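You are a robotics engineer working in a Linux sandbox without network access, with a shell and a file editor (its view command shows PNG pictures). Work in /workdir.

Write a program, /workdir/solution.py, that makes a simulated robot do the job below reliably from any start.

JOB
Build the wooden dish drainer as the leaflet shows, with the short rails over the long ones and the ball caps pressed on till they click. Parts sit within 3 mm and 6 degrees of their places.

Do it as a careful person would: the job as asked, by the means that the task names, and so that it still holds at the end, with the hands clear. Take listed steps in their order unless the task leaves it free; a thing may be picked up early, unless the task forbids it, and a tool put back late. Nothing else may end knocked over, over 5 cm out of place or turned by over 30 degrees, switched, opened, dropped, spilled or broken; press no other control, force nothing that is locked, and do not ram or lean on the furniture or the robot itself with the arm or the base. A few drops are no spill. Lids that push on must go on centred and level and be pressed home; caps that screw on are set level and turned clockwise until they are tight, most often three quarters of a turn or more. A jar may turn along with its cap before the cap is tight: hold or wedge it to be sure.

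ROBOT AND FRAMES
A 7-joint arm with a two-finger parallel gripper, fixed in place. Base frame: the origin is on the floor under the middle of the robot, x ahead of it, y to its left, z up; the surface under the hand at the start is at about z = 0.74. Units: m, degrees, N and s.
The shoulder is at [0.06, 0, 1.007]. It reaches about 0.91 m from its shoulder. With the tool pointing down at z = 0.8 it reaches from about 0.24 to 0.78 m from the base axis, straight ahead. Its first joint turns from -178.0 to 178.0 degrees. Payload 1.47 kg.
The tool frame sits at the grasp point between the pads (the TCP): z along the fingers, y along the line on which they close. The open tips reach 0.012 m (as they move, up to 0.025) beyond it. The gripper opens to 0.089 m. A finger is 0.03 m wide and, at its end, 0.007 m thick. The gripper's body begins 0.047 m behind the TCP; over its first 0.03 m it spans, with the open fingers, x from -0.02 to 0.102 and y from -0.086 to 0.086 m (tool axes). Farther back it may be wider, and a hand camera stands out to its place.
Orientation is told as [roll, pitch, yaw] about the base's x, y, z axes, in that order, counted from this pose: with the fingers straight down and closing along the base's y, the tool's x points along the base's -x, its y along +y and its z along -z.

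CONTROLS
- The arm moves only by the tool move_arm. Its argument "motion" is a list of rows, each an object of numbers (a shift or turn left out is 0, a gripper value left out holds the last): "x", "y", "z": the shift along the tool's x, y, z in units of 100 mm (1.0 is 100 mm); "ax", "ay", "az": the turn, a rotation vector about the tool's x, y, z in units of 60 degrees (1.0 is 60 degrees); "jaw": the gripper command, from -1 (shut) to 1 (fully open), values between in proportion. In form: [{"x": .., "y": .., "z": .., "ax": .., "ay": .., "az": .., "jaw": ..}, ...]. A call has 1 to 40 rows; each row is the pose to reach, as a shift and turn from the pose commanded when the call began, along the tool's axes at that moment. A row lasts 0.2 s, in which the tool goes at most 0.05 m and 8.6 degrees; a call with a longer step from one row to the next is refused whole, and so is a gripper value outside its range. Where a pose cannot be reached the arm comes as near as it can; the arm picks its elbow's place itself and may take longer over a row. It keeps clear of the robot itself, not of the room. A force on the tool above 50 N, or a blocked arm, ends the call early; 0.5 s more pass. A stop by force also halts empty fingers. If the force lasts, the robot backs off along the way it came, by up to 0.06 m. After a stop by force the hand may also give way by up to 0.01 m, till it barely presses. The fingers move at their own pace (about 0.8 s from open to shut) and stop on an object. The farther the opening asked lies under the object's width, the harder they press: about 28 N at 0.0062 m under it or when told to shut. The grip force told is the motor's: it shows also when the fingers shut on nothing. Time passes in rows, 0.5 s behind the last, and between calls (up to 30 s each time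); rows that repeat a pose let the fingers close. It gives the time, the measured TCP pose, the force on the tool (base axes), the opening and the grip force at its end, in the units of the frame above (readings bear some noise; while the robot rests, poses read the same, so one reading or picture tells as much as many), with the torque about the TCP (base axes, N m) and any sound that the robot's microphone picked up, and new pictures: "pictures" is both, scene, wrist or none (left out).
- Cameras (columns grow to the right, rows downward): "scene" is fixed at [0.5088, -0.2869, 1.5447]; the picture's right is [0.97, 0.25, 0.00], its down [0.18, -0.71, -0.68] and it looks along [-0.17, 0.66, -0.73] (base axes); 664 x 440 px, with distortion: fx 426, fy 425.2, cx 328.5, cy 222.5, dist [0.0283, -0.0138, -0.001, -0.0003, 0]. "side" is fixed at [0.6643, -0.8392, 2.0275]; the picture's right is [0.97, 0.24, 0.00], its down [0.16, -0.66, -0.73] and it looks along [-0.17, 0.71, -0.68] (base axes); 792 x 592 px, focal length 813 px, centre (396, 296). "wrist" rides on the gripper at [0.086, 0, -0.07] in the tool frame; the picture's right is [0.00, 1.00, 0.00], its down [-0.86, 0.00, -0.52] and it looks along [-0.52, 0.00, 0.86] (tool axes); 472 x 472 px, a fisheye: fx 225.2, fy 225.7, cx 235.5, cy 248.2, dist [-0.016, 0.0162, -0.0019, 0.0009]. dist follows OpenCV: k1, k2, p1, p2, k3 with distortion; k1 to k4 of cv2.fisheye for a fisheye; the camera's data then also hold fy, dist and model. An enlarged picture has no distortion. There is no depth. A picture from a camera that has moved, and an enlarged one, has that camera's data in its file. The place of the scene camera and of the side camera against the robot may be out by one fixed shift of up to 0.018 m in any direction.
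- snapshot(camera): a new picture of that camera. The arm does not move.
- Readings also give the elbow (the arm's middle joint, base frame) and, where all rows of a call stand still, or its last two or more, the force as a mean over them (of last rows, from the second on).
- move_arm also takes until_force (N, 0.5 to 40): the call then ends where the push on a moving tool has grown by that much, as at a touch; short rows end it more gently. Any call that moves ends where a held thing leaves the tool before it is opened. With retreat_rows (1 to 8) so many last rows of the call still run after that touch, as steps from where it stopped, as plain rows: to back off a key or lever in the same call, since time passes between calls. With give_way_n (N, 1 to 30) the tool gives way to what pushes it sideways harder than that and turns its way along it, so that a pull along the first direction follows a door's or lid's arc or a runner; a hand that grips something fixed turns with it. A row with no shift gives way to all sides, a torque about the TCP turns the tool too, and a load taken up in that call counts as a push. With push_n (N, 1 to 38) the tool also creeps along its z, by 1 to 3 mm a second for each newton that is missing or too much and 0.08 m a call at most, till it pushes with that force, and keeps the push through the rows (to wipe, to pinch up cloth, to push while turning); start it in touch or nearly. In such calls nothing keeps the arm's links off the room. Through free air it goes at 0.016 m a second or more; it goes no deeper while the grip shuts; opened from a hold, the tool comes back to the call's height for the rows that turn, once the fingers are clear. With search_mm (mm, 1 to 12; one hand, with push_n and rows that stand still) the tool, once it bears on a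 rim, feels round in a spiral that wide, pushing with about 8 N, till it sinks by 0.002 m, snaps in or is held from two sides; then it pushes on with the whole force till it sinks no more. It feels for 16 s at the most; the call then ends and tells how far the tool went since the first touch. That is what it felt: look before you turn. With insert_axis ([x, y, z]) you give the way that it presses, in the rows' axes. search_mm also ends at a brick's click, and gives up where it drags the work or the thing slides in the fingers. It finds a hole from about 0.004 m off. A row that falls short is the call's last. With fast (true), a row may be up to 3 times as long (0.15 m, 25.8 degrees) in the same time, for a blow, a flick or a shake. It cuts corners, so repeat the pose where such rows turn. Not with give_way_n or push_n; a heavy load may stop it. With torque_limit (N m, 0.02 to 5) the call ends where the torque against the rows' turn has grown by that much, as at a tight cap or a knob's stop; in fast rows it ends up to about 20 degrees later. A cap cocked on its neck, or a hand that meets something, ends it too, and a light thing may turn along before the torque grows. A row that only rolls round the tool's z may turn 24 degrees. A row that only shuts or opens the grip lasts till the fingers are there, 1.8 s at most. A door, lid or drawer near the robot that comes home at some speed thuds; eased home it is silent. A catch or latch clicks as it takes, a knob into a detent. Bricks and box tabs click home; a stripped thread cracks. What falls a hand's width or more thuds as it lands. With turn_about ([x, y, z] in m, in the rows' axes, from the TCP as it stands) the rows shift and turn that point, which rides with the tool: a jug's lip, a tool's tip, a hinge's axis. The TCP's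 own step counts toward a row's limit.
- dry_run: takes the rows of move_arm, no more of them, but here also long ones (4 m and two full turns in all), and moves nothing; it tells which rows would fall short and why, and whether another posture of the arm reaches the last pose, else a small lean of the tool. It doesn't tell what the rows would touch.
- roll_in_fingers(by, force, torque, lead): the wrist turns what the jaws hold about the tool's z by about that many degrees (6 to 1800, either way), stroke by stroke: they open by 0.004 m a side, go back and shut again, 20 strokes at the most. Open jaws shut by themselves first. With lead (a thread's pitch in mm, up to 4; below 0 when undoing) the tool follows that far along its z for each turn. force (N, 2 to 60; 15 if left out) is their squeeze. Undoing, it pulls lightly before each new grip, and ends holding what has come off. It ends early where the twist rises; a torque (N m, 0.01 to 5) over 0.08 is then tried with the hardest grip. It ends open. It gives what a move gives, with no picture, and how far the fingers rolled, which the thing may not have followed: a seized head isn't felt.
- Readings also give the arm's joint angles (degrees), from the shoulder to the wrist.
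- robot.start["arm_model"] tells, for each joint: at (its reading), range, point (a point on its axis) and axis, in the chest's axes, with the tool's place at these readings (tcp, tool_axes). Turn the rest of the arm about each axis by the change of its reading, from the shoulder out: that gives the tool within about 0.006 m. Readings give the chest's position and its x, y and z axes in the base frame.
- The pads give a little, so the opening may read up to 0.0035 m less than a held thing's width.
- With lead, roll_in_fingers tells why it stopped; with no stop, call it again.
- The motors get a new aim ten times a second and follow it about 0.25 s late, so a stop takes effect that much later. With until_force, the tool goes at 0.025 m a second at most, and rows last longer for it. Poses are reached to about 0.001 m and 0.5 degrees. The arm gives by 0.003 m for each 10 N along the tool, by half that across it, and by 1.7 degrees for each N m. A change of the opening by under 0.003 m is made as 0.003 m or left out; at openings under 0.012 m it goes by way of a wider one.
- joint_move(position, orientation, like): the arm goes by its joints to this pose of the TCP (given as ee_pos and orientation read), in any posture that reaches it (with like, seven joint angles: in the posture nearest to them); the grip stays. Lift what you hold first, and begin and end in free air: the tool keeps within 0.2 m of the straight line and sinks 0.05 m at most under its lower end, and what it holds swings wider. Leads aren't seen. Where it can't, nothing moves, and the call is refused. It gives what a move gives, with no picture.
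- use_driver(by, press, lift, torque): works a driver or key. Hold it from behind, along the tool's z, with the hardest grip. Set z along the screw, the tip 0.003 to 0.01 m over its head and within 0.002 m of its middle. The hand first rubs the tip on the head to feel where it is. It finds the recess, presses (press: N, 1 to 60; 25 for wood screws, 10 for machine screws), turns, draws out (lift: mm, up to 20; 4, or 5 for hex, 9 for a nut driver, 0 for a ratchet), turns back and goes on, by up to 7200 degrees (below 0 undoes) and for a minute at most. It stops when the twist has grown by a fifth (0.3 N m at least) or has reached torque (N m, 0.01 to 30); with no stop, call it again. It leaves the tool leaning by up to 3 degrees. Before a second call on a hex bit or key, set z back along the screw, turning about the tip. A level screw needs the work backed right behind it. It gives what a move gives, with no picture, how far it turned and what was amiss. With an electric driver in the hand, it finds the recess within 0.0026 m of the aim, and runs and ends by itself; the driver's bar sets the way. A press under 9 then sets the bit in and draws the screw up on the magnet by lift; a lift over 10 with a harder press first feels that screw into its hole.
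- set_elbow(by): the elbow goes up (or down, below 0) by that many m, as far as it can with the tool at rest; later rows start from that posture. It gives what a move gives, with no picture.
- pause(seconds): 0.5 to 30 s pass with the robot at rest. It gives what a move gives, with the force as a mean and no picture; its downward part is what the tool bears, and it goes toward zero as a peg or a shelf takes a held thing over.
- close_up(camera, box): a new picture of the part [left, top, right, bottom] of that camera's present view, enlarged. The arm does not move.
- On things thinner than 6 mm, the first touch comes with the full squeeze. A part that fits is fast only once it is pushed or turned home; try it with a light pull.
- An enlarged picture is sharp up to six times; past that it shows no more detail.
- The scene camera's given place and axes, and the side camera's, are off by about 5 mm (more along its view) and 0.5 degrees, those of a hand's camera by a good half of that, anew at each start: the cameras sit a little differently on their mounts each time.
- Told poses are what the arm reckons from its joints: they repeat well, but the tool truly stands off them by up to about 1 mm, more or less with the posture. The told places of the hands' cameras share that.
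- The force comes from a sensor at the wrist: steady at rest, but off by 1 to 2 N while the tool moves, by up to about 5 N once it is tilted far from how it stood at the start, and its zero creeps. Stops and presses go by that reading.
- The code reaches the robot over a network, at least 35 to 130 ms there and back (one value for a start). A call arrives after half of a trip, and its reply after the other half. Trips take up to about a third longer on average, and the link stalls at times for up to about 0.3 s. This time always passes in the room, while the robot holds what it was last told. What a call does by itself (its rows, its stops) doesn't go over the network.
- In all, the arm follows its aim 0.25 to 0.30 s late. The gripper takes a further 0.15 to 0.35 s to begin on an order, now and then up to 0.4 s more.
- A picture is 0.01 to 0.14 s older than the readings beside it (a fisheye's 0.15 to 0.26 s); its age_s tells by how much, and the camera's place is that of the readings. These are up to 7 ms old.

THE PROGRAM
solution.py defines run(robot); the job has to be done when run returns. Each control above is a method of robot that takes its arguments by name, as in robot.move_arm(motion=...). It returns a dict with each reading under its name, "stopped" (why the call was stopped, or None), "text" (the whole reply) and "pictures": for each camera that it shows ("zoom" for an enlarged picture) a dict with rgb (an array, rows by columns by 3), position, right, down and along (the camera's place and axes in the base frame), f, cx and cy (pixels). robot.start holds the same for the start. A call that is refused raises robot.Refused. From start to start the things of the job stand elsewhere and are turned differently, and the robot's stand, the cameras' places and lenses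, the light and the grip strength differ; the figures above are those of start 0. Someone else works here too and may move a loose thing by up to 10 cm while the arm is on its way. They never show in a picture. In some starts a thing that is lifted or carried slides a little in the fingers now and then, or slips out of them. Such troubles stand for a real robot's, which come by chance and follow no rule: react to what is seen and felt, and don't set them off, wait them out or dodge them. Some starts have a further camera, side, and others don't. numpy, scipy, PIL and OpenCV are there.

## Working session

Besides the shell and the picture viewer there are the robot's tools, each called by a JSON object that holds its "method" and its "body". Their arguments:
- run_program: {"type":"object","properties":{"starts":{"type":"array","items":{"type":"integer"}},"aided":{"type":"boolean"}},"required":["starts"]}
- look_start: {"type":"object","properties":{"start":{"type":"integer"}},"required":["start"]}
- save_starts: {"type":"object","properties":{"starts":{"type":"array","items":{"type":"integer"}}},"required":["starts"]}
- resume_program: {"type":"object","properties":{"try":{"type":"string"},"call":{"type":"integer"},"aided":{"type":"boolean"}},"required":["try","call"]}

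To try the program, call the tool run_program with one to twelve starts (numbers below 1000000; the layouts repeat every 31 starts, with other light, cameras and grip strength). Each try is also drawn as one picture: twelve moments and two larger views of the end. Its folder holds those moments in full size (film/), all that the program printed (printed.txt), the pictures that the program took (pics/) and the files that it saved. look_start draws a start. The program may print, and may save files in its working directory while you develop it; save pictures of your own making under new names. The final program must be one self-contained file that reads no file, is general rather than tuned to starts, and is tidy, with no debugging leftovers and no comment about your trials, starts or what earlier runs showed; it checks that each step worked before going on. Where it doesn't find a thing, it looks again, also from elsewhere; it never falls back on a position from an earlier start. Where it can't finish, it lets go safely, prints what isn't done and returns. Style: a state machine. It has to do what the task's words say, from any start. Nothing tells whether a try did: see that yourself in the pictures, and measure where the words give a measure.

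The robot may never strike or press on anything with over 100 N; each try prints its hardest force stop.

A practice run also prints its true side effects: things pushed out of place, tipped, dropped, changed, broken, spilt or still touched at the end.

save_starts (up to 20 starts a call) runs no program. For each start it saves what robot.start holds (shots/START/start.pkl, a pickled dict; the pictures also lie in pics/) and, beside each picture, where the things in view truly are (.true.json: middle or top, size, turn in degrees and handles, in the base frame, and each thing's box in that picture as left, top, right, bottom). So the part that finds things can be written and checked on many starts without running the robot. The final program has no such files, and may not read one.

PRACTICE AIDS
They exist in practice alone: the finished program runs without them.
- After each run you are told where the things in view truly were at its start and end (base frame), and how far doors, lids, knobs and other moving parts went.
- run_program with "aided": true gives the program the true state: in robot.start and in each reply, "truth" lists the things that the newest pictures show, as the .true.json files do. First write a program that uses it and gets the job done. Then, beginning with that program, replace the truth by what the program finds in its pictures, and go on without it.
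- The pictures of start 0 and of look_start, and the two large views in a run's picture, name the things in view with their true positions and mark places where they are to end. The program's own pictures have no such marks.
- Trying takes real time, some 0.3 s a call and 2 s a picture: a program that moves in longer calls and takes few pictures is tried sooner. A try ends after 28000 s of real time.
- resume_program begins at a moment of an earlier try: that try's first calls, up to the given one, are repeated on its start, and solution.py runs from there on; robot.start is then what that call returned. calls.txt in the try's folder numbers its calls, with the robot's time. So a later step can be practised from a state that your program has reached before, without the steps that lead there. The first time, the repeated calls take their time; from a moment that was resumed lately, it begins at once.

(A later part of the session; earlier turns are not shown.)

```bash
cd /workdir && cat dev/s6_pilot.py dev/s7_eyes.py
```

```text
# ---------------------------------------------------------------- planning moves

class Setback(Exception):
    """A step could not be carried out as planned."""


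class Pilot:
    """Chooses tool poses that keep clear of things, and takes the arm from one to the next."""

    HEADROOM = 0.02
    GRADE_COST = (np.inf, 50.0, 8.0, 2.5, 0.6, 0.0)

    def __init__(self, arm, world):
        self.arm, self.world = arm, world
        self.load = self.grip = None

    def holds(self, part):
        return abs(self.arm.gap - part.kind.width) < 0.004

    def check_load(self):
        if not self.holds(self.load):
            raise Setback(f"a {self.load.kind.name} slipped out of the fingers")

    def let_go(self):
        self.load.pose = self.arm.pose @ self.grip
        self.arm.grip(self.load.kind.opening)
        self.load = None

    def cloud(self, *gaps):
        """Points on the hand at some openings, in the tool frame."""
        return skin([box for gap in gaps for box in hand_boxes(gap)])

    def carried_boxes(self):
        """The hand and its load, in the tool frame."""
        load = [box.moved(self.grip) for box in self.load.kind.boxes] if self.load else []
        return hand_boxes(self.arm.gap) + load

    def lifted(self, pose, cloud, relief):
        """The pose raised until it is in free air."""
        return pose.shifted(max(0.0, self.HEADROOM - relief.headroom(pose(cloud))) * Z)

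    def cost(self, pose, cloud, relief, rise):
        """How awkward a pose is, with a straight lift by `rise`; infinite if it is not to be used."""
        if pose.R[2, 2] > -0.1 or abs(pose.R[2, 1]) > 0.45:
            return np.inf
        low = self.arm.posture(pose)
        if not low.possible:
            return np.inf
        high = self.arm.posture(pose.shifted(rise * Z))
        if not high.possible or relief.headroom(low.spine()) < 0.09:
            return np.inf
        strain = max(0.0, max(low.span, high.span) - 0.615) * 100 + max(0.0, 30 - min(low.bend, high.bend)) / 10
        strain += abs(low.roll) / 120 + low.swivel / 60 + (0 if low.easy and high.easy else 25)
        return strain + self.GRADE_COST[relief.grade(pose(cloud))]

    def best_hold(self, kind, pose, grasp, cloud, relief, rise):
        """The cheapest (cost, tool pose) for a grasp on a part at a pose, over the part's symmetries."""
        tools = [pose @ spin @ grasp.tool for spin in kind.spins]
        return min(((self.cost(tool, cloud, relief, rise), tool) for tool in tools), key=lambda option: option[0])

    def plan_seating(self, part, goal):
        """The (cost, tool pose) for taking a part so that it can also be put at `goal`."""
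        kind = part.kind
        cloud, relief = self.cloud(kind.width, kind.opening), Relief(self.world.solids(part))
        best, choice = np.inf, None
        for grasp in sorted(kind.grasps, key=lambda grasp: grasp.cost):
            if grasp.cost < best:
                cost, tool = self.best_hold(kind, part.pose, grasp, cloud, relief, 0.07)
                if grasp.cost + cost < best:
                    cost += grasp.cost + self.best_hold(kind, goal, grasp, cloud, relief, 0.07)[0]
                    if cost < best:
                        best, choice = cost, tool
        return best, choice

    def plan_shift(self, part):
        """The (cost, tool pose for taking, tool pose for setting down) that leave a part as upright as can be."""
        kind = part.kind
        cloud, relief = self.cloud(kind.width, kind.opening), Relief(self.world.solids(part))
        options = []
        for pose in [part.pose] + [CAP.pose_at(part.middle, Z)] * (kind is CAP):
            for grasp in kind.shifts:
                cost, tool = self.best_hold(kind, pose, grasp, cloud, relief, 0.06)
                grip = grasp.tool.inverse() if pose is part.pose else tool.inverse() @ part.pose
                for lean in range(-30, 91, 5) if np.isfinite(cost) else ():
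                    tilt = angle_between(tool_axes(0, lean) @ grip.R[:, 2], Z)
                    total = cost + grasp.cost + kind.unrest(tilt) + abs(lean) / 30 + 15 * (pose is not part.pose)
                    options.append((total, tool, grip, lean))
        best = (np.inf, None, None)
        for cost, tool, grip, lean in sorted(options, key=lambda option: option[0])[:60]:
            if cost < best[0] - 1:
                extra, rest = self._resting_place(part, grip, lean, cloud, relief)
                best = min(best, (cost + extra, tool, rest), key=lambda option: option[0])
        return best

    def plan_rest(self):
        """The tool pose that sets the load down safely, as it sits in the hand now; or None."""
        kind = self.load.kind
        cloud, relief = self.cloud(kind.width, kind.opening), Relief(self.world.solids(self.load))
        tilts = {lean: angle_between(tool_axes(0, lean) @ self.grip.R[:, 2], Z) for lean in range(-30, 91)}
        for lean in sorted(tilts, key=tilts.get)[:20:4]:
            rest = self._resting_place(self.load, self.grip, lean, cloud, relief)[1]
            if rest:
                return rest
        return None

    def _resting_place(self, part, grip, lean, cloud, relief):
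        """The cheapest (cost, tool pose) that sets a held part down with the tool at a lean."""
        kind, best = part.kind, (np.inf, None)
        held = Pose(R=tool_axes(0, lean)) @ grip
        spots = [(0.0, spot) for spot in self.world.cups()] if kind is CAP else []
        if kind is not CAP or angle_between(held.R[:, 2], Z) < 16:
            spots += [(4.0, spot) for base in self.world.bases for spot in base.pose(base.spots)]
        stance = Pose(kind.sag(held.R @ kind.axis).max() * Z - held(kind.middle), tool_axes(0, lean))
        drop = np.clip(0.0015 - stance(cloud)[:, 2].min(), 0, 0.005 * (kind is CAP))
        body = grip(skin(kind.boxes)) if kind is not CAP else grip(kind.middle[None])
        for cost, spot in spots:
            cost += 4 * np.linalg.norm(spot - part.middle) + 300 * drop
            if cost < best[0] and relief.ground(spot, 3) < spot[2] + 0.001:
                for heading in range(0, 360, 20):
                    tool = Pose(spot + drop * Z, turn(Z, heading)) @ stance
                    if relief.headroom(tool(body), 2) > -0.003:
                        best = min(best, (cost + self.cost(tool, cloud, relief, 0.06), tool), key=lambda o: o[0])
        return best

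    def placing_pose(self, goal):
        """The tool pose that puts the load, as it sits in the hand now, at `goal`; or None."""
        kind = self.load.kind
        cloud, relief = self.cloud(kind.width, kind.opening), Relief(self.world.solids(self.load))
        tools = [goal @ spin @ self.grip.inverse() for spin in kind.spins]
        costs = [self.cost(tool, cloud, relief, 0.06) for tool in tools]
        return tools[np.argmin(costs)] if np.isfinite(min(costs)) else None

    def aligned(self, goal):
        """The tool pose, nearest the present one, that puts the load at `goal`."""
        spin = (goal.inverse() @ self.arm.pose @ self.grip).yaw
        spin = spin if self.load.kind.is_round else 180 * round(spin / 180)
        return goal @ Pose(R=turn(Z, spin)) @ self.grip.inverse()

    def is_ready(self, goal):
        """Whether only a small turn of the tool is left to line the load up with `goal`."""
        return self.arm.pose.gap_to(self.aligned(goal))[1] < 4

    def route(self, goal, cloud, relief):
        """Rows that swing the tool round the base to `goal`, over whatever stands between; or None."""
        start, end = self.arm.polar(self.arm.aim), self.arm.polar(goal)
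        end[0] = start[0] + wrap(end[0] - start[0])
        t = np.linspace(0, 1, 31)[:, None]
        for pull in (0.0, 0.15, 0.4, 0.7, 1.0):
            path = start + t * (end - start)
            homing = pull * np.sin(np.pi * t).clip(0) ** 0.7
            path[:, 1:2] += homing * (0.46 - path[:, 1:2])
            path[:, 3:5] *= 1 - homing ** 2
            floor = np.array([self.lifted(self.arm.from_polar(point), cloud, relief).p[2] for point in path])
            floor = np.minimum(np.maximum.accumulate(floor), np.maximum.accumulate(floor[::-1])[::-1])
            path[:, 2] = np.maximum(floor, np.maximum(np.r_[floor[0], floor[:-1]], np.r_[floor[1:], floor[-1]]))
            path = np.vstack([start, path, end])
            poses = [self.arm.from_polar(point) for point in path]
            if all(self.arm.posture(pose).possible for pose in poses[1:]):
                return self._pace(path, poses)
        return None

    def _pace(self, path, poses):
        """Cuts a path into rows, starting and ending gently."""
        steps = np.array([a.gap_to(b) for a, b in zip(poses, poses[1:])]) / [0.03, 6.5]
        marks = np.r_[0, np.cumsum(steps.max(1) + 1e-6)]
        count = int(marks[-1]) + 3
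        speed = np.minimum(1, np.minimum(np.arange(1, count + 1), np.arange(count, 0, -1)) / 2.5)
        times = np.cumsum(speed) / speed.sum() * marks[-1]
        return [self.arm.from_polar(point) for point in np.array([np.interp(times, marks, c) for c in path.T]).T]

    def travel(self, goal, gap=None):
        """Goes to the free air at or over a pose and comes to rest there, opening the fingers to `gap`."""
        cloud = skin(self.carried_boxes() + (hand_boxes(gap) if gap else []))
        relief = Relief(self.world.solids(self.load))
        goal = self.lifted(goal, cloud, relief)
        rows = self.route(goal, cloud, relief)
        if rows is None:
            raise Setback("no free way")
        if gap:
            self.arm.set_gap(gap)
        stopped = self.arm.run(rows + [goal] * 2)
        if stopped:
            raise Setback(stopped)
        self.arm.resync()

    def rise(self, least=0.0):
        """Straight up into free air."""
        start = self.arm.aim.shifted(least * Z)
        goal = self.lifted(start, skin(self.carried_boxes()), Relief(self.world.solids(self.load)))
        stopped = self.arm.line(goal, 0.012, rest=2)
        if stopped:
            raise Setback(stopped)
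        self.arm.resync()


# ---------------------------------------------------------------- searching for loose parts

class Clues:
    """What a view shows that the known things do not explain: edge directions and green."""

    CHANNELS = np.array([[0.33, 2, -1], [0.33, 0, 2], [0.33, -2, -1]], np.float32)

    def __init__(self, view, low_solids):
        self.view = view
        smooth = cv2.GaussianBlur(view.rgb, (0, 0), 0.8)
        dy, dx = np.gradient(np.log(smooth + 12) @ self.CHANNELS, axis=(0, 1))
        xx, yy, xy = (np.sum(product, -1) for product in (dx * dx, dy * dy, dx * dy))
        scale = xx + yy + 0.01 ** 2 + cv2.GaussianBlur(np.minimum(xx + yy, 0.05 ** 2), (0, 0), 4)

        pixels = np.stack(np.meshgrid(np.arange(0, view.width, 2), np.arange(0, view.height, 2)), -1) + 0.5
        covered = np.zeros(pixels.shape[:2], bool)
        for box in view.screens[len(low_solids):]:
            covered |= box.hides(view.eye, view.on_plane(pixels, TABLE))
        covered = cv2.dilate(covered.astype(np.uint8).repeat(2, 0).repeat(2, 1), np.ones((3, 3)))
        red, green, blue = np.moveaxis(smooth, -1, 0)
        self.green = np.clip(((green - np.maximum(red, blue)) / (green + 20) - 0.02) / 0.1, 0, 1)
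        self.green[covered > 0] = np.nan

        wires = np.vstack([box.wires(150) for box in low_solids])
        wires = wires[view.inside(view.project(wires)) & ~view.hidden(wires)]
        for pixel, size in zip(view.project(wires), view.pixel_size(wires)):
            cv2.circle(covered, pixel.round().astype(int).tolist(), min(3, 1 + round(0.001 / size)), 1, -1)
        self.field = np.dstack([xx - yy, 2 * xy]) * ((1 - covered) / scale)[..., None]

    def edge_match(self, points, tangents, blur):
        """From -1 to 1: how well the picture shows edges along `tangents` at `points`, give or take `blur` pixels."""
        field = cv2.GaussianBlur(self.field, (0, 0), blur) * np.hypot(1, blur / 1.5)
        field /= np.maximum(1, np.linalg.norm(field, axis=-1, keepdims=True))
        pixels = self.view.project(points)
        dx, dy = np.moveaxis(unit(self.view.project(points + 0.002 * tangents) - pixels), -1, 0)
        found = np.nan_to_num(self.view.lookup(pixels, field.astype(np.float32)))
        return found[..., 0] * (dy * dy - dx * dx) - found[..., 1] * 2 * dx * dy

    def greenness(self, points):
        return self.view.lookup(self.view.project(points), self.green)


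class Search:
    """Finds a part in whatever way it stands or lies, by scoring many placements and refining the best."""

    STAGES = ((1.0, 400), (1.0, 200), (0.75, 100), (0.5, 50), (0.35, 30), (0.2, 20), (0.1, 12))
    BLANK = 0.25

    def __init__(self, kind, clues, floor, tops, rng):
        self.kind, self.clues, self.floor, self.tops, self.rng = kind, clues, floor, tops, rng

    def score(self, middles, axes, blur):
        total = 0
        for clue in self.clues:
            points, tangents, weights = self.kind.outline(middles, axes, clue.view.eye)
            match = clue.edge_match(points, tangents, blur / clue.view.pixel_size(middles.mean(0)))
            total += self.BLANK + np.sum(weights * np.where(weights < 0, match.clip(0), match - self.BLANK), 1)
            inside = middles[:, None] + np.linspace(-0.35, 0.35, 4)[:, None] * self.kind.length * axes[:, None]
            total += 0.4 * (np.nan_to_num(clue.greenness(inside)).mean(1) - 0.5) * self.kind.is_green
        afloat = middles[:, 2] - self.kind.resting_height(self.tops, middles, axes)
        return total / len(self.clues) - 5 * np.clip(afloat - 0.005, 0, 1)

    def run(self, centre, spread, blur, count):
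        """The best placements (score, pose) within about `spread` of `centre`, best first."""
        kind, rng = self.kind, self.rng
        middles = centre + rng.normal(size=(count, 3)) * spread * rng.uniform(0.05, 1.3, (count, 1))
        axes = kind.likely_axes(rng, count)
        if kind is not CAP:
            middles[:, 2] = np.where(rng.random(count) < 0.85, kind.resting_height(self.floor, middles, axes),
                                     kind.resting_height(self.tops, middles, axes))
        for fineness, keep in self.STAGES:
            scores = self.score(middles, axes, blur * fineness)
            order = np.argsort(0.02 * np.linalg.norm((middles - centre)[:, :2], axis=1) / max(spread, 0.03) - scores)
            cells = np.round(np.column_stack([middles[order, :2] / 0.012, axes[order] * 4])).astype(int)
            kept = order[np.sort(np.unique(cells, axis=0, return_index=True)[1])[:keep]]
            found = [(scores[i], kind.pose_at(middles[i], axes[i])) for i in kept[:12]]
            middles, axes = self._scatter(middles[kept], axes[kept], blur * fineness)
        return found

    def _scatter(self, middles, axes, blur):
        """Copies of placements, all but the first of each shaken a little."""
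        kind, rng, copies = self.kind, self.rng, 6000 // len(middles)
        middles, axes = np.repeat(middles, copies, 0), np.repeat(axes, copies, 0)
        shake = rng.random((len(middles), 1)) * blur
        shake[::copies] = 0
        slide = axes * rng.normal(size=shake.shape) * kind.length * 45
        middles = middles + shake * (1.5 * rng.normal(size=middles.shape) + slide)
        axes = unit(axes + shake * rng.normal(size=axes.shape) * 3 / kind.length)
        axes[(rng.random(len(axes)) < 0.1) & (shake[:, 0] > 0)] *= -1
        if kind is not CAP:
            middles[:, 2] = np.maximum(middles[:, 2], kind.resting_height(self.floor, middles, axes) - 0.002)
        return middles, axes


def find_balls(clues, floor, centre, half):
    """The middles of green balls within `half` of `centre`, clearest first."""
    points = ground_grid(centre, half, 0.0, 0.003)
    points[..., 2] = floor.ground(points) + CAP.width / 2
    points = points[np.any([np.nan_to_num(clue.greenness(points)) > 0.4 for clue in clues], 0)]
    total, weight, found = np.zeros(len(points)), 0.0, []
    for clue in clues if len(points) else ():
        sight = unit(points - clue.view.eye)
        across = unit(np.cross(sight, X))
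        ring = level(np.arange(0, 360, 36.0))[:, :2] @ np.stack([across, np.cross(sight, across)], 1)
        inner, outer = (clue.greenness(points[:, None] + radius * ring) for radius in (0.0095, 0.018))
        trust = np.isfinite(inner).mean(1) ** 2 * np.minimum(1, 0.0025 / clue.view.pixel_size(points)) ** 2
        inner = np.nansum(inner, 1) / np.isfinite(inner).sum(1).clip(1)
        total, weight = total + trust * (inner - np.nan_to_num(outer).mean(1)), weight + trust
    scores = total / (weight + 0.25)
    for i in np.argsort(-scores):
        if scores[i] > 0.4 and all(np.linalg.norm(points[i] - other) > 0.023 for other in found):
            found.append(points[i])
            dbg('ball', points[i], scores[i])
    return found


# ---------------------------------------------------------------- looking

class Eyes:
    """Takes pictures with the wrist camera and measures things in them."""

    def __init__(self, robot, arm, world, pilot):
        self.robot, self.arm, self.world, self.pilot = robot, arm, world, pilot
        self.fix = np.zeros(6)
        self.mount = arm.pose.inverse() @ View(robot.start["pictures"]["wrist"], self.fix).told
        self.rng = np.random.default_rng(0)

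    def screen(self, views, *sought):
        """Tells views what stands in their way, leaving out the parts that are being looked for."""
        solids = self.world.solids(self.pilot.load, *sought)
        for view in views:
            view.screens = solids + (view.hand if self.pilot.load in sought else view.hand + view.load)
        return views

    def _view(self, picture):
        view = View(picture, self.fix)
        boxes = [box.moved(self.arm.pose) for box in self.pilot.carried_boxes()]
        count = len(hand_boxes(0.0))
        view.hand, view.load = boxes[:count], boxes[count:]
        return self.screen([view])[0]

    def wide(self):
        return self._view(self.robot.snapshot(camera="wrist")["pictures"]["wrist"])

    def close(self, wide, points, margin):
        """An enlarged picture of the part of a wide view that shows some points."""
        pixels = wide.project(points)
        low, high = pixels.min(0), pixels.max(0)
        half = np.clip((high - low).max() / 2 + margin / wide.pixel_size(np.mean(points, 0)), 40, 115)
        middle = np.clip((low + high) / 2, half + 1, wide.width - half - 1)
        box = [float(value) for value in (*(middle - half), *(middle + half))]
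        return self._view(self.robot.close_up(camera="wrist", box=box)["pictures"]["zoom"])

    def look(self, margin, *groups):
        """A wide view, and a close one of each group of points."""
        wide = self.wide()
        return [wide] + [self.close(wide, np.array(points), margin) for points in groups]

    def aimed_at(self, target, twist, lean, distance, above=0.0, aside=0.0):
        """The tool pose that shows a target from a distance, some degrees above and beside the picture's middle."""
        axes = tool_axes(bearing(target - self.arm.shoulder) + twist, lean)
        return Pose(target - axes @ self.mount(distance * turn(X, above) @ turn(Y, aside) @ Z), axes)

    def vantage(self, target, earlier, distance, sought):
        """A reachable pose with a clear sight of a target, from a side unlike those of `earlier` views."""
        pilot = self.pilot
        cloud, relief = skin(pilot.carried_boxes() + hand_boxes(FULL_GAP)), Relief(self.world.solids(pilot.load))
        screens = [box for box in self.world.solids(pilot.load, sought) if 0.002 < box.distance(target) < 0.2]
        rim = target + 0.012 * np.vstack([np.eye(3), -np.eye(3)[:2]])
        best, choice = np.inf, None
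        for twist, lean, further, above, aside in self.rng.uniform([-140, -15, 0, 0, -25], [140, 35, 1, 30, 25], (400, 5)):
            pose = self.aimed_at(target, twist, lean, distance + 0.15 * further ** 2, above, aside)
            eye = pose(self.mount.p)
            apart = min([angle_between(eye - target, view.eye - target) for view in earlier], default=60)
            cost = (max(0, 60 - apart) ** 2 / 500 + 1.5 * further ** 2 + np.hypot(above, aside) / 40
                    + max(0, 30 - angle_between(eye - target, Z)) / 30 + self.arm.aim.gap_to(pose)[1] / 120)
            if cost < best and self.arm.posture(pose).easy and relief.headroom(pose(cloud)) > pilot.HEADROOM:
                cost += 8 * np.mean(np.any([box.hides(eye, rim) for box in screens], 0))
                if cost < best:
                    best, choice = cost, pose
        if choice is None:
            raise Setback("there is nowhere to look from")
        return choice

    def circle(self, target, distance, sought, details):
        """Wide views of a target from three sides, each followed by close views of what `details(wide)` names."""
        views = []
        for _ in range(3):
            self.pilot.travel(self.vantage(target, views, distance, sought), FULL_GAP)
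            wide = self.wide()
            views += [wide] + [self.close(wide, points, 0.015) for points in details(wide)]
        return views

    def spot(self, part, wide):
        """The points of a part to enlarge. A ball is first looked up in the wide view, as it may have rolled."""
        balls = self.balls([wide], part.middle, 0.03, part) if part.kind is CAP else []
        if balls:
            part.pose = CAP.pose_at(balls[0], Z)
        return part.ends()

    def calibrate(self, views):
        """Finds how the camera really sits on the hand, from views of the board from several sides."""
        for reach in (0.006, 0.003, 0.0015):
            board, sightings = self.world.board.pose, []
            for view in views:
                _, seen, points = observe_edges(view, place_edges(BOARD_EDGES, board), reach)
                noise = 2000 * np.maximum(view.pixel_size(points[seen]) * 0.3, reach / 8)
                sightings.append((view.told, BOARD_EDGES[seen], unit(points[seen] - view.eye) @ view.pose.R, noise))

            def moved_board(values):
                return board.nudged(np.array([values[6], values[7], 0, 0, 0, values[8]]))

            def errors(values):
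                found = [values[:6] / [3, 3, 3, 0.3, 0.3, 0.3]]
                for told, edges, rays, noise in sightings:
                    camera, placed = told.nudged(values[:6]), place_edges(edges, moved_board(values))
                    found.append(edge_errors(camera.p, rays @ camera.R.T, placed) / noise)
                return np.concatenate(found)

            values = least_squares(errors, np.r_[self.fix, 0, 0, 0], loss="soft_l1").x
            self.fix, self.world.board.pose = values[:6], moved_board(values)
            for view in views:
                view.pose = view.told.nudged(self.fix)

    def find_base(self, base, views, centre, half, yaws=range(0, 360, 3)):
        """Searches for the board or a tray. Returns the search's score and the fit of the best place."""
        edges = self.world.edges(base)
        for view in views:
            view.screens = view.hand + view.load
        score, pose = search_flat(views, edges, base.top, centre, half, yaws, 0.004)[0]
        fit = Fit(lambda eye: edges, pose, views, [8, 8, 0, 0, 0, 3], (0.008, 0.003, 0.0015))
        dbg('found', base.name, score, fit.share, fit.pose.p, fit.pose.yaw)
        return score, fit

    def track(self, base, views):
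        """Brings the pose of the board or a tray up to date. False if the views speak against it being there."""
        edges = self.world.edges(base)
        sought = [part for part in self.world.parts if part.base is base and base is not self.world.board]
        fit = Fit(lambda eye: edges, base.pose, self.screen(views, *sought), [1, 1, 0, 0, 0, 0.2], (0.002, 0.001))
        if fit.in_sight < 60:
            return True
        rivals = [Fit(lambda eye: edges, base.pose, views, [8, 8, 0, 0, 0, 3], (0.005, 0.002, 0.001))]
        if rivals[0].share < 0.33:
            rivals.append(self.find_base(base, views, base.pose.p, 0.13, base.pose.yaw + np.arange(-60, 61, 3))[1])
        for rival in rivals:
            if rival.share > 0.3 and rival.support > 1.25 * fit.support + 10:
                fit = rival
        dbg(base.name, (base.pose.inverse() @ fit.pose).p * 1000, wrap(fit.pose.yaw - base.pose.yaw), fit.support, fit.share)
        if fit.share > 0.22:
            self.world.move(base, fit.pose)
        return fit.share > 0.22

    def fit_part(self, part, views, spread, reaches, frame=None, start=None):
        return Fit(part.kind.edges, start or part.pose, self.screen(views, part), spread, reaches, frame)

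    def fit_load(self, views):
        """How the load sits in the hand: as it was taken, unless a slide explains the pictures clearly better."""
        part, tool = self.pilot.load, self.arm.pose
        part.pose = tool @ self.pilot.grip
        stayed = self.fit_part(part, views, [0.5, 0.5, 0.5, 0.3, 0.3, 0.3], (0.0015, 0.0008), tool)
        swing = 0.45 / part.kind.length
        slides = [(x, 0, z, 0, pitch, 0) for z in (0, 4, 8) for x, pitch in ((0, 0), (4, 0), (-4, 0), (0, swing), (0, -swing))]
        slid = max((self.fit_part(part, views, [2, 0.5, 2, 0.3, swing / 2, 0.3], (0.003, 0.0015, 0.0008), tool,
                                  tool.nudged(np.array(slide)) @ self.pilot.grip) for slide in slides),
                   key=lambda fit: fit.support)
        dbg_fit('stayed', part, views, stayed)
        if slid.support > 1.15 * stayed.support + 4:
            dbg_fit('SLID', part, views, slid)
        return slid if slid.support > 1.15 * stayed.support + 4 else stayed

    def target(self, seat, views):
        """Where a seat is. A cap's seat follows the tip of its pin, as the post has some play."""
        pose = self.world.board.pose @ seat.pose
        if seat.kind is CAP:
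            post = min((part for part in self.world.parts if part.kind is POST),
                       key=lambda part: np.linalg.norm(part.middle - pose.p))
            fit = self.fit_part(post, views, [0.5, 0.5, 0, 1, 1, 0], (0.002, 0.001, 0.0006))
            dbg_fit('pin', post, views, fit)
            if fit.share > 0.25:
                pose = Pose(at_height(fit.pose(POST.height * Z), pose.p[2]), pose.R)
        return pose

    def clues(self, views, *sought):
        return [Clues(view, self.world.low_solids()) for view in self.screen(views, *sought)]

    def search(self, part, views, centre, spread):
        """The likeliest placements (score, pose) of a part near `centre`."""
        floor = self.world.floor()
        tops = Relief(self.world.solids(part))
        search = Search(part.kind, self.clues(views, part), floor, tops, self.rng)
        return search.run(centre, spread, 0.0008, 12000) if part.kind is CAP else search.run(centre, spread, 0.002, 60000)

    def measure(self, part, views):
        """The pose of a roughly known part, which may stand or lie in any way; None if it is not there."""
        kind = part.kind
        searched = [view for view in views if (view.model is None) == (kind is CAP)]
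        found = self.search(part, searched, part.middle, 0.004 if kind is CAP else 0.02)
        swing = 8 if kind is CAP else 3
        spread = [3, 3, 3, swing, swing, 0 if kind.is_round else 2]
        fits = [(score, self.fit_part(part, views, spread, (0.003, 0.0015, 0.001)[kind is CAP:],
                                      pose @ Pose(kind.middle), pose)) for score, pose in found[:4]]
        score, fit = max(fits, key=lambda option: option[0] + 0.5 * option[1].share)
        dbg('measure', score, [(round(float(s), 2), round(angle_between(p.R[:, 2], Z))) for s, p in found[:7]], fit.doubt)
        dbg_fit('study', part, views[1::2] if kind.is_round else views[::3], fit)
        if score < 0.3 or fit.share < 0.3:
            return None
        middle, axis = fit.pose(kind.middle), fit.pose.R @ kind.axis
        axis = -axis if kind.is_reversible and axis[2] < 0 else axis
        is_upright = kind.is_round and angle_between(axis, Z) < (8 if kind is CAP else 2)
        return kind.pose_at(middle, Z if is_upright else axis)

    def balls(self, views, centre, half, *sought):
        return find_balls(self.clues(views, *sought), self.world.floor(), centre, half)
```

```bash
cd /workdir && cat dev/s3_edges.py; cat dev/dbg.py dev/e7.py dev/resume.py dev/show.sh dev/build.sh; cat dev/r_state.py | cut -c1-300
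```

```text
# ---------------------------------------------------------------- solids and edge models

class Box:
    """An oriented box, used both as an obstacle and as something that blocks the view."""

    def __init__(self, pose, low, high):
        low, high = np.array(low, float), np.array(high, float)
        self.pose = pose @ Pose((low + high) / 2)
        self.half = np.abs(high - low) / 2

    def moved(self, pose):
        return Box(pose @ self.pose, -self.half, self.half)

    def distance(self, points):
        q = np.abs((points - self.pose.p) @ self.pose.R) - self.half
        return np.linalg.norm(np.maximum(q, 0), axis=-1) + np.minimum(q.max(-1), 0)

    def wires(self, count):
        """Points along the box's twelve edges."""
        lines = np.array([[(t, a, b) for t in np.linspace(-1, 1, count)] for a in (1, -1) for b in (1, -1)])
        return self.pose(np.vstack([np.roll(lines, k, -1) for k in range(3)]).reshape(-1, 3) * self.half)

    def hides(self, eye, points, slack=0.002):
        start = (eye - self.pose.p) @ self.pose.R
        if np.all(np.abs(start) < self.half):
            return np.zeros(points.shape[:-1], bool)
        way = (points - eye) @ self.pose.R + 1e-12
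        a, b = (-self.half - start) / way, (self.half - start) / way
        enter, leave = np.minimum(a, b).max(-1), np.maximum(a, b).min(-1)
        return (enter < leave) & (leave > 0) & (enter < 1 - slack / np.linalg.norm(way, axis=-1))


BRIGHT, DARK, EITHER = 1.0, -1.0, 0.0


def edge_rows(points, tangents, outward, sign):
    """Edge samples as rows: point, tangent, outward direction, and whether the inside is BRIGHT or DARK."""
    points, tangents, outward = np.broadcast_arrays(points, tangents, outward)
    return np.column_stack([points, tangents, outward, np.full(len(points), sign)])


def line_edges(a, b, outward, sign, spacing):
    a, b = np.array(a, float), np.array(b, float)
    count = max(2, int(np.linalg.norm(b - a) / spacing))
    return edge_rows(a + np.outer((np.arange(count) + 0.5) / count, b - a), unit(b - a), outward, sign)


def arc_edges(centre, radius, sign, count=16, middle=0.0, span=360.0):
    angles = middle + span * ((np.arange(count) + 0.5) / count - 0.5)
    return edge_rows(np.array(centre) + radius * level(angles), level(angles + 90), level(angles), sign)


def rectangle_edges(length, width, z, sign, spacing, corner=0.002):
    a, b = length / 2, width / 2
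    sides = [line_edges((corner - a, s * b, z), (a - corner, s * b, z), s * Y, sign, spacing) for s in (1, -1)]
    ends = [line_edges((s * a, corner - b, z), (s * a, b - corner, z), s * X, sign, spacing) for s in (1, -1)]
    return np.vstack(sides + ends)


def place_edges(edges, pose):
    return np.column_stack([pose(edges[:, :3]), edges[:, 3:6] @ pose.R.T, edges[:, 6:9] @ pose.R.T, edges[:, 9]])


class Profile:
    """A turned shape: (radius, z) corners in mm, from the middle of its foot round to the axis again.

    `creases` are the corners whose circles also show where they are not part of the outline.
    """

    def __init__(self, corners, creases):
        self.corners = np.array(corners, float) / 1000
        self.creases = creases
        self.steps = np.diff(self.corners, axis=0)
        self.normals = unit(self.steps[:, ::-1] * [1, -1])
        self.radius, self.height = self.corners.max(0)
        self.solid = np.zeros((500, 140), np.uint8)
        cv2.fillPoly(self.solid, [np.round(self.corners * 4000 + [0, 4]).astype(np.int32)], 1)
        self.solid = cv2.erode(self.solid, np.ones((3, 3)))

    def edges(self, eye):
        """The edges that show from `eye`, given in the shape's own frame."""
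        facing, away = bearing(eye), np.hypot(eye[0], eye[1]) + 1e-9
        rows = [self._circle(i, eye) for i in range(1, len(self.corners) - 1)]
        for (radius, z), step, (out, up) in zip(self.corners, self.steps, self.normals):
            cosine = (radius * out - (eye[2] - z) * up) / (away * out) if out > 0.05 else 2.0
            if abs(cosine) < 1 and np.hypot(*step) > 0.003:
                for side in level(facing + np.array([-1, 1]) * np.degrees(np.arccos(cosine))):
                    start = radius * side + z * Z
                    rows.append(line_edges(start, start + step[0] * side + step[1] * Z, side, EITHER, 0.003))
        edges = np.vstack(rows)
        probes = edges[:, :3] + np.geomspace(0.001, 0.08, 24)[:, None, None] * unit(eye - edges[:, :3])
        cells = np.round(np.array([probes[..., 2] * 4000 + 4, np.hypot(probes[..., 0], probes[..., 1]) * 4000]))
        return edges[~ndimage.map_coordinates(self.solid, cells, order=0).any(0)]

    def _circle(self, i, eye):
        radius, z = self.corners[i]
        edges = arc_edges(z * Z, radius, EITHER, int(np.clip(3000 * radius, 24, 60)))
        sight = unit(eye - edges[:, :3])
        flat = np.column_stack([np.sum(sight * edges[:, 6:9], 1), sight[:, 2]])
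        shown = np.sum(flat @ self.normals[i - 1:i + 1].T > 0, 1)
        clear = np.linalg.norm(np.cross(sight, edges[:, 3:6]), axis=1) > 0.3
        return edges[clear & ((shown == 1) | ((shown == 2) & (i in self.creases)))]


# ---------------------------------------------------------------- finding and fitting

def ground_grid(centre, half, z, step):
    """Points of a level square, rows along y and columns along x."""
    ticks = np.arange(-half, half + step / 2, step)
    x, y = np.meshgrid(centre[0] + ticks, centre[1] + ticks)
    return np.stack([x, y, np.full_like(x, z)], -1)


def slope_map(views, grid, tint):
    """Direction of the brightness slope over a level grid, its strength saturating at 1 in each view."""
    total, weight = 0, 0
    for view in views:
        grey = np.log(view.sample(grid) @ tint + 12)
        grey[view.hidden(grid)] = np.nan
        slope = np.nan_to_num(np.dstack(np.gradient(grey)[::-1])).astype(np.float32)
        slope = cv2.GaussianBlur(slope, (0, 0), 0.7)
        trust = (np.isfinite(grey) / view.pixel_size(grid) ** 2)[..., None]
        total = total + trust * slope / (np.linalg.norm(slope, axis=-1, keepdims=True) + 0.04)
        weight = weight + trust
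    return cv2.GaussianBlur((total / (weight + 1e-9)).astype(np.float32), (0, 0), 0.6)


def search_flat(views, edges, z, centre, half, yaws, step=0.0025, count=1, tint=(0, 0.5, 0.5)):
    """The best placements (score, pose) of a model of level edges within `half` of `centre`."""
    size = int(np.linalg.norm(edges[:, :2], axis=1).max() / step) + 2
    scores = 0
    for height in np.unique(edges[:, 2]):
        grid = ground_grid(centre, half + size * step, z + height, step)
        slope, layer = slope_map(views, grid, np.array(tint, np.float32)), []
        for yaw in yaws:
            turned = place_edges(edges[edges[:, 2] == height], Pose(R=turn(Z, yaw)))
            cells = np.round(turned[:, :2] / step).astype(int) + size
            pattern = np.zeros((2 * size + 1, 2 * size + 1, 2), np.float32)
            np.add.at(pattern, (cells[:, 1], cells[:, 0]), -turned[:, 9:] * turned[:, 6:8] / len(edges))
            layer.append(cv2.matchTemplate(slope, pattern, cv2.TM_CCORR))
        scores = scores + np.array(layer)
    best, which = np.max(scores, 0), np.argmax(scores, 0)
    found = []
    for _ in range(count):
        row, col = np.unravel_index(np.argmax(best), best.shape)
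        x, y, _ = grid[row + size, col + size]
        found.append((float(best[row, col]), Pose.flat(x, y, z, yaws[which[row, col]])))
        cv2.circle(best, (int(col), int(row)), int(0.02 / step), -1.0, -1)
    return found


def observe_edges(view, edges, reach):
    """Looks across each placed edge sample for the nearest strong edge in the picture.

    Returns which samples are in sight, which of those showed an edge, and where the edges were seen.
    """
    points, tangents = edges[:, :3], edges[:, 3:6]
    across = unit(np.cross(tangents, points - view.eye))
    across *= np.sign(np.sum(across * edges[:, 6:9], -1, keepdims=True) + 1e-9)
    pixel = view.pixel_size(points)
    step = np.maximum(pixel * 0.6, reach / 14)
    ticks = np.arange(-18, 19)
    probes = points[:, None] + (step[:, None] * ticks)[..., None] * across[:, None]
    slide = (np.maximum(pixel, 0.0002)[:, None] * tangents)[:, None]
    profile = np.mean([view.sample(probes + k * slide) for k in (-1, 0, 1)], 0)
    in_sight = ~np.isnan(profile[:, 12:-12]).any((1, 2)) & ~view.hidden(points)
    profile = np.where(np.isnan(profile), np.nan_to_num(profile[:, 18:19]), profile)
    slope = ndimage.gaussian_filter1d(profile, 1.5, axis=1, order=1)
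    slope /= ndimage.gaussian_filter1d(profile, 8, axis=1) + 20
    strength = np.where(edges[:, 9:] == EITHER, np.sqrt(np.mean(slope ** 2, -1)), -edges[:, 9:] * slope.mean(-1))
    offsets = np.abs(ticks) * step[:, None] / np.maximum(reach, 2 * pixel)[:, None]
    peaks = (strength >= np.roll(strength, 1, 1)) & (strength > np.roll(strength, -1, 1)) & (offsets <= 1)
    merit = np.where(peaks, np.sqrt(np.maximum(strength, 0)) * (1 - 0.5 * offsets ** 2), 0)
    k = np.clip(np.argmax(merit, 1), 1, len(ticks) - 2)
    rows = np.arange(len(edges))
    before, top, after = (strength[rows, k + d] for d in (-1, 0, 1))
    shift = ticks[k] + np.clip((before - after) / (2 * (before - 2 * top + after) - 1e-9), -0.5, 0.5)
    seen = in_sight & (merit[rows, k] > 0) & (top > 0.009)
    return in_sight, seen, points + (shift * step)[:, None] * across


def edge_errors(eye, rays, edges):
    """How far each ray passes from its edge, in mm."""
    return np.sum(unit(np.cross(edges[:, 3:6], rays)) * (edges[:, :3] - eye), -1) * 1000


class Fit:
    """Fits an edge model to pictures.

    `model(eye)` gives the edges in the thing's frame; `spread` is how far (mm, degrees) the pose may be off
    along and about the axes of `frame` (by default its own), with 0 for what is known.
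    """

    def __init__(self, model, pose, views, spread, reaches, frame=None):
        spread = np.array(spread, float)
        free = spread > 0
        frame = pose if frame is None else frame
        mount = frame.inverse() @ pose
        change = np.zeros(6)

        def posed(values):
            change[free] = values
            return frame.nudged(change) @ mount

        def errors(values):
            guess = posed(values)
            return np.concatenate([edge_errors(view.eye, rays, place_edges(edges, guess)) / noise
                                   for view, edges, rays, noise in self.sightings])

        values = np.zeros(free.sum())
        for reach in reaches:
            self.pose = posed(values)
            self.in_sight = self._observe(model, views, reach)
            for _ in range(4):
                now = errors(values)
                slopes = np.array([errors(values + 0.01 * d) - now for d in np.eye(len(values))]).T / 0.01
                weights = 1 / (1 + (now / 1.5) ** 2) / 4
                stiffness = slopes.T @ (slopes * weights[:, None]) + np.diag(spread[free] ** -2.0)
                values = values - np.linalg.solve(stiffness, slopes.T @ (weights * now) + values / spread[free] ** 2)
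        self.pose = posed(values)
        self.change = change
        self.doubt = np.zeros(6)
        self.doubt[free] = np.sqrt(np.diag(np.linalg.inv(stiffness)))
        self.support = int(np.sum(np.abs(errors(values)) < 2))
        self.share = self.support / max(self.in_sight, 12)

    def _observe(self, model, views, reach):
        self.sightings, total = [], 0
        for view in views:
            edges = model(self.pose.inverse()(view.eye))
            in_sight, seen, points = observe_edges(view, place_edges(edges, self.pose), reach)
            noise = 1000 * np.maximum(view.pixel_size(points[seen]) * 0.3, max(reach / 8, 0.00012))
            self.sightings.append((view, edges[seen], unit(points[seen] - view.eye), noise))
            total += in_sight.sum()
        return total


# ---- development only
import pickle, time, traceback, os
LOG=[]; TRUTH=[[]]; ALLT=[]
_F=open('debug.txt','w')
def dbg(*a):
    print(*[np.array2string(x,precision=4 if np.abs(x).max(initial=0)<1.3 and len(x)==3 else 2,suppress_small=True,max_line_width=300) if isinstance(x,np.ndarray) else (round(float(x),4) if isinstance(x,(float,np.floating)) else x) for x in a],file=_F,flush=True)
_N=[0]; _DUMP=open('fits.pkl','wb')
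def dbg_truth(name,p):
    ts=[t for t in TRUTH[0] if name.split()[-1] in t['name']]
    if not ts: return ''
    t=min(ts,key=lambda t:np.linalg.norm(np.array(t['centre'])-p))
    return f"TRUE-est {np.round((np.array(t['centre'])-p)*1000,1)} tilt {t['tilt']} yaw {t['yaw']}"
def dbg_fit(tag,part,views,fit):
    dbg(tag,part.kind.name,fit.pose.p,fit.change,fit.support,fit.share)
    ims=[]
    for v in views[-4:]:
        im=np.ascontiguousarray(v.rgb[...,::-1].astype(np.uint8))
        if im.shape[:2]!=(472,472): continue
        e=place_edges(part.kind.edges(fit.pose.inverse()(v.eye)),fit.pose); hid=v.hidden(e[:,:3])
        for u,h in zip(v.project(e[:,:3]),hid):
            if np.all(np.abs(u)<2000): cv2.circle(im,(int(u[0]*16),int(u[1]*16)),14,(255,0,0) if h else (0,0,255),-1,cv2.LINE_AA,4)
        ims.append(im)
    _N[0]+=1; dbg('   pic',_N[0],'tilt',round(float(angle_between(fit.pose.R[:,2],Z)),1),dbg_truth(part.kind.name,fit.pose(part.kind.middle)))
    if ims:
        im=np.hstack(ims); cv2.putText(im,str(_N[0]),(4,20),0,.7,(0,255,255),2); cv2.imwrite(f'f{_N[0]:03d}.jpg',im)
    B=lambda bs:[(b.pose.p,b.pose.R,b.half) for b in bs]
    pickle.dump(dict(n=_N[0],kind=part.kind.name,prior=(part.pose.p,part.pose.R),fit=(fit.pose.p,fit.pose.R),truth=TRUTH[0],tool=_TOOL[0],
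        views=[dict(pic=PICS.get(id(v.dist) if 0 else v.told.p.tobytes()+v.centre.tobytes()),pose=(v.pose.p,v.pose.R),screens=B(v.screens)) for v in views]),_DUMP); _DUMP.flush()
PICS={}; _CALL=[0]; _TOOL=[None]
_run=run
class _Spy:
    def __init__(s,r): s._r=r; s.start=r.start; s.Refused=r.Refused
    def __getattr__(s,name):
        f=getattr(s._r,name)
        def g(**k):
            r=f(**k); _CALL[0]+=1
            if r.get('truth'): TRUTH[0]=r['truth']; ALLT.append(r['truth'])
            if 'ee_pos' in r: _TOOL[0]=(r['ee_pos'],r['orientation'])
            for c,p in (r.get('pictures') or {}).items():
                PICS[np.array(p['position'],float).tobytes()+np.array([p['cx'],p['cy']]).tobytes()]=f'{_CALL[0]:03d}_{c}'
            t=r.get('text','')
            snd=r.get('heard')
            if snd or (r.get('stopped') and 'as was asked' not in r['stopped']): dbg('   !! call',_CALL[0],name,r.get('stopped'),snd)
            return r
        return g
def run(robot):
    robot.start.setdefault('arm_model',{'point':[0,[.06,0,0]]})
    try: _run(_Spy(robot))
    except Exception as e:
        dbg('CRASH',traceback.format_exc()); print('crash',repr(e)[:100])
    dbg('cpu',time.process_time(),'calls',_CALL[0])
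_choose=Job.choose
def _dump_choose(self):
    w=self.world; P=lambda p:(p.p.tolist(),p.R.tolist())
    st=dict(call=_CALL[0],fix=self.eyes.fix.tolist(),leaflet=P(w.leaflet),bases=[P(b.pose) for b in w.bases],
        parts=[(p.kind.name,P(p.pose),w.bases.index(p.base) if p.base else -1,p.status,SEATS.index(p.seat) if p.seat else -1) for p in w.parts])
    open('states.txt','a').write(repr(st)+'\n'); dbg('   state at call',_CALL[0],'seated',sum(p.seat is not None for p in w.parts))
    return _choose(self)
_dump_choose.__name__='choose'; Job.choose=_dump_choose
def restore(self,st):
    w=self.world; K={s.kind.name:s.kind for s in SEATS}; self.eyes.fix=np.array(st['fix']); w.leaflet=Pose(*st['leaflet'])
    for b,p in zip(w.bases,st['bases']): b.pose=Pose(*p)
    w.board.pose=Pose.flat(*w.board.pose.p[:2],BOARD_TOP,w.board.pose.yaw)
    w.parts=[]
    for n,p,b,status,s in st['parts']:
        q=Part(K[n],Pose(*p),w.bases[b] if b>=0 else None,status); q.seat=SEATS[s] if s>=0 else None; w.parts.append(q)
        if q.seat: q.pose=w.board.pose@q.seat.pose

_insert=Job.insert
def _ins(self):
    if self.part.kind is not CAP: return _insert(self)
    arm,seat=self.arm,self.seat
    goal=self.pilot.aligned(self.target)
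    arm.line(goal.shifted((seat.entry+.008)*Z),.005); arm.line(goal.shifted((seat.entry+.003)*Z),.003,rest=2)
    idle=arm.force; arm.heard=''
    for h in np.arange(.012,-.0125,-.001):
        arm.line(goal.shifted(h*Z),.003,rest=2)
        dbg('   step',round(h*1000),(arm.pose.p-goal.p)*1000,arm.force-idle,arm.gap,arm.heard)
        if (arm.force-idle)[2]>28: break
    arm.ease(idle)
    return self.release
_ins.__name__='insert'; Job.insert=_ins
#!/usr/bin/env python3
# usage: dev/resume.py run_dir:call [run_dir:call ...] -> writes dev/r_state.py (state chosen by nearest board/tool pose)
import sys
S=[]
for a in sys.argv[1:]:
    d,c=a.split(':'); sts=[eval(l) for l in open(f'/workdir/runs/{d}/states.txt')]; st=[s for s in sts if s['call']==int(c)][-1]; S.append(st)
open('/workdir/dev/r_state.py','w').write(f'''
_STATES={S!r}
_init=Job.__init__
def _resumed(self,robot):
    r=robot.move_arm(motion=[dict(x=0.0)],pictures='wrist'); r['arm_model']={{'point':[0,[.06,0,0]]}}; robot.start=r; _CALL[0]=0
    _init(self,robot); self.arm.set_gap(self.arm.gap)
    b=[t for t in r['truth'] if 'board' in t['name']]
    st=min(_STATES,key=lambda s:np.linalg.norm(np.array(s['bases'][0][0][:2])-b[0]['centre'][:2])) if b else _STATES[0]
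    restore(self,st); _CALL[0]=st['call']+1; self.find_board=self.choose
Job.__init__=_resumed
''')
#!/bin/bash
# usage: dev/show.sh run pattern [lines] : condensed debug log from the first match on
grep -A${3:-400} -m1 -E "$2" /workdir/runs/$1/debug.txt | grep -v -E '^(ball|==|board|goal|down None|   pic|approach|   state)' | sed -e 's/stopped in row \([0-9]*\): the force on[a-z ;,'"'"']*/stop\1 /' | cut -c1-150
#!/bin/bash
# usage: dev/build.sh [extra files...]  -> solution.py
cd /workdir; cat dev/s[0-9]*.py "$@" > solution.py; python3 -m py_compile solution.py && wc -l solution.py

_STATES=[{'call': 296, 'fix': [-1.8748808114262026, -1.037265620196351, 0.8222597741352992, -0.09086887939528034, -0.07765961353278891, 0.03646000875896346], 'leaflet': ([0.7327775324585613, 0.18288128649246646, 0.74], [[-0.18785222939113244, 0.9821973019270525, 0.0], [-0.9821973019270525, -0.187852
_init=Job.__init__
def _resumed(self,robot):
    r=robot.move_arm(motion=[dict(x=0.0)],pictures='wrist'); r['arm_model']={'point':[0,[.06,0,0]]}; robot.start=r; _CALL[0]=0
    _init(self,robot); self.arm.set_gap(self.arm.gap)
    b=[t for t in r['truth'] if 'board' in t['name']]
    st=min(_STATES,key=lambda s:np.linalg.norm(np.array(s['bases'][0][0][:2])-b[0]['centre'][:2])) if b else _STATES[0]
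    restore(self,st); _CALL[0]=st['call']+1; self.find_board=self.choose
Job.__init__=_resumed
```

```bash
cd /workdir && ls runs | tail -8; ls v | head -80; ls runs/015_start10 | head; grep -n "step" runs/015_start10/debug.txt | head -30; sed -n 1,12p runs/015_start10/calls.txt | cut -c1-250
```

```text
013_start1
013_start10
013_start3
014_start1
014_start10
014_start3
014_start31
015_start10
a.png
fails.pkl
found.pkl
m1.png
m2.png
m3.png
o0.txt
o1.txt
calls.txt
debug.txt
f001.jpg
f002.jpg
f003.jpg
f004.jpg
f005.jpg
f006.jpg
f007.jpg
f008.jpg
29:   step 12 [ 0.22 -0.14 11.38] [ 0.02  0.03 -0.1 ] 0.0257 
30:   step 11 [ 0.32  0.06 10.58] [-0.05  0.14  0.06] 0.0257 
31:   step 10 [ 0.42 -0.04  9.58] [-0.07  0.21  0.08] 0.0257 
32:   step 9 [ 0.12 -0.24  8.58] [0.03 0.23 0.09] 0.0257 
33:   step 8 [ 0.12 -0.14  8.58] [-0.23  0.07  1.73] 0.0257 
34:   step 7 [ 0.02 -0.24  8.38] [-0.37  0.03  2.6 ] 0.0257 
35:   step 6 [ 0.12 -0.14  8.28] [-0.58 -0.1   3.99] 0.0257 
36:   step 5 [ 0.32 -0.24  4.88] [ 0.    0.11 -0.05] 0.0257 
37:   step 4 [0.22 0.06 4.28] [-0.08  0.12  0.1 ] 0.0257 
38:   step 3 [ 0.12 -0.24  2.98] [-0.11  0.11  0.07] 0.0257 
39:   step 2 [-0.08 -0.24  1.68] [-0.13  0.08  0.12] 0.0257 
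40:   step 1 [-0.0762 -0.2418  0.8772] [-0.07  0.04  0.14] 0.0257 
41:   step 0 [ 0.0238 -0.1418  0.4772] [-0.06  0.08  1.29] 0.0257 
42:   step -1 [ 0.1238 -0.1418  0.3772] [-0.1  0.   2.4] 0.0257 
43:   step -2 [0.7238 0.2582 0.0772] [-0.11  0.03  3.87] 0.0257 
44:   step -3 [ 0.6238  0.0582 -0.1228] [-0.27  0.26  5.06] 0.0257 
45:   step -4 [ 0.8238  0.4582 -0.1228] [-0.47 -0.39  6.39] 0.0257 
46:   step -5 [ 1.1238  0.3582 -0.1228] [-0.75 -0.17  7.5 ] 0.0257 
47:   step -6 [ 1.0238  0.6582 -0.2228] [-0.79 -0.68  8.89] 0.0257 
48:   step -7 [ 1.1238  0.7582 -0.3228] [-1.06 -0.56  9.9 ] 0.0257 
49:   step -8 [ 1.1238  0.6582 -0.3228] [-0.78 -0.46  9.82] 0.0257 
50:   step -9 [ 1.52  0.86 -1.02] [-1.11 -0.49 11.29] 0.0257 
51:   step -10 [ 1.22  1.06 -1.62] [-0.97 -0.55 11.46] 0.0257 
52:   step -11 [ 1.42  1.06 -2.72] [-1.03 -0.43 11.47] 0.0257 
53:   step -12 [ 1.42  1.06 -3.22] [-0.91 -0.55 11.45] 0.0257 
106:   step 12 [-0.23 -0.39 12.18] [0.08 0.05 0.07] 0.0257 
107:   step 11 [-0.33 -0.49 11.18] [0.12 0.07 0.04] 0.0257 
108:   step 10 [-0.33 -0.29 10.08] [ 0.01 -0.02  0.11] 0.0257 
109:   step 9 [-0.43 -0.49  8.98] [-0.01  0.01  0.08] 0.0257 
110:   step 8 [-0.33 -0.29  8.48] [-0.18  0.11  1.17] 0.0257 
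1 7.4 s joint_move
2 8.5 s move_arm
3 8.6 s snapshot
4 10.7 s move_arm
5 10.8 s snapshot
6 14.2 s move_arm
7 14.2 s snapshot
8 19.4 s move_arm
9 19.5 s snapshot
10 25.2 s move_arm
11 25.3 s snapshot
12 25.4 s close_up
```

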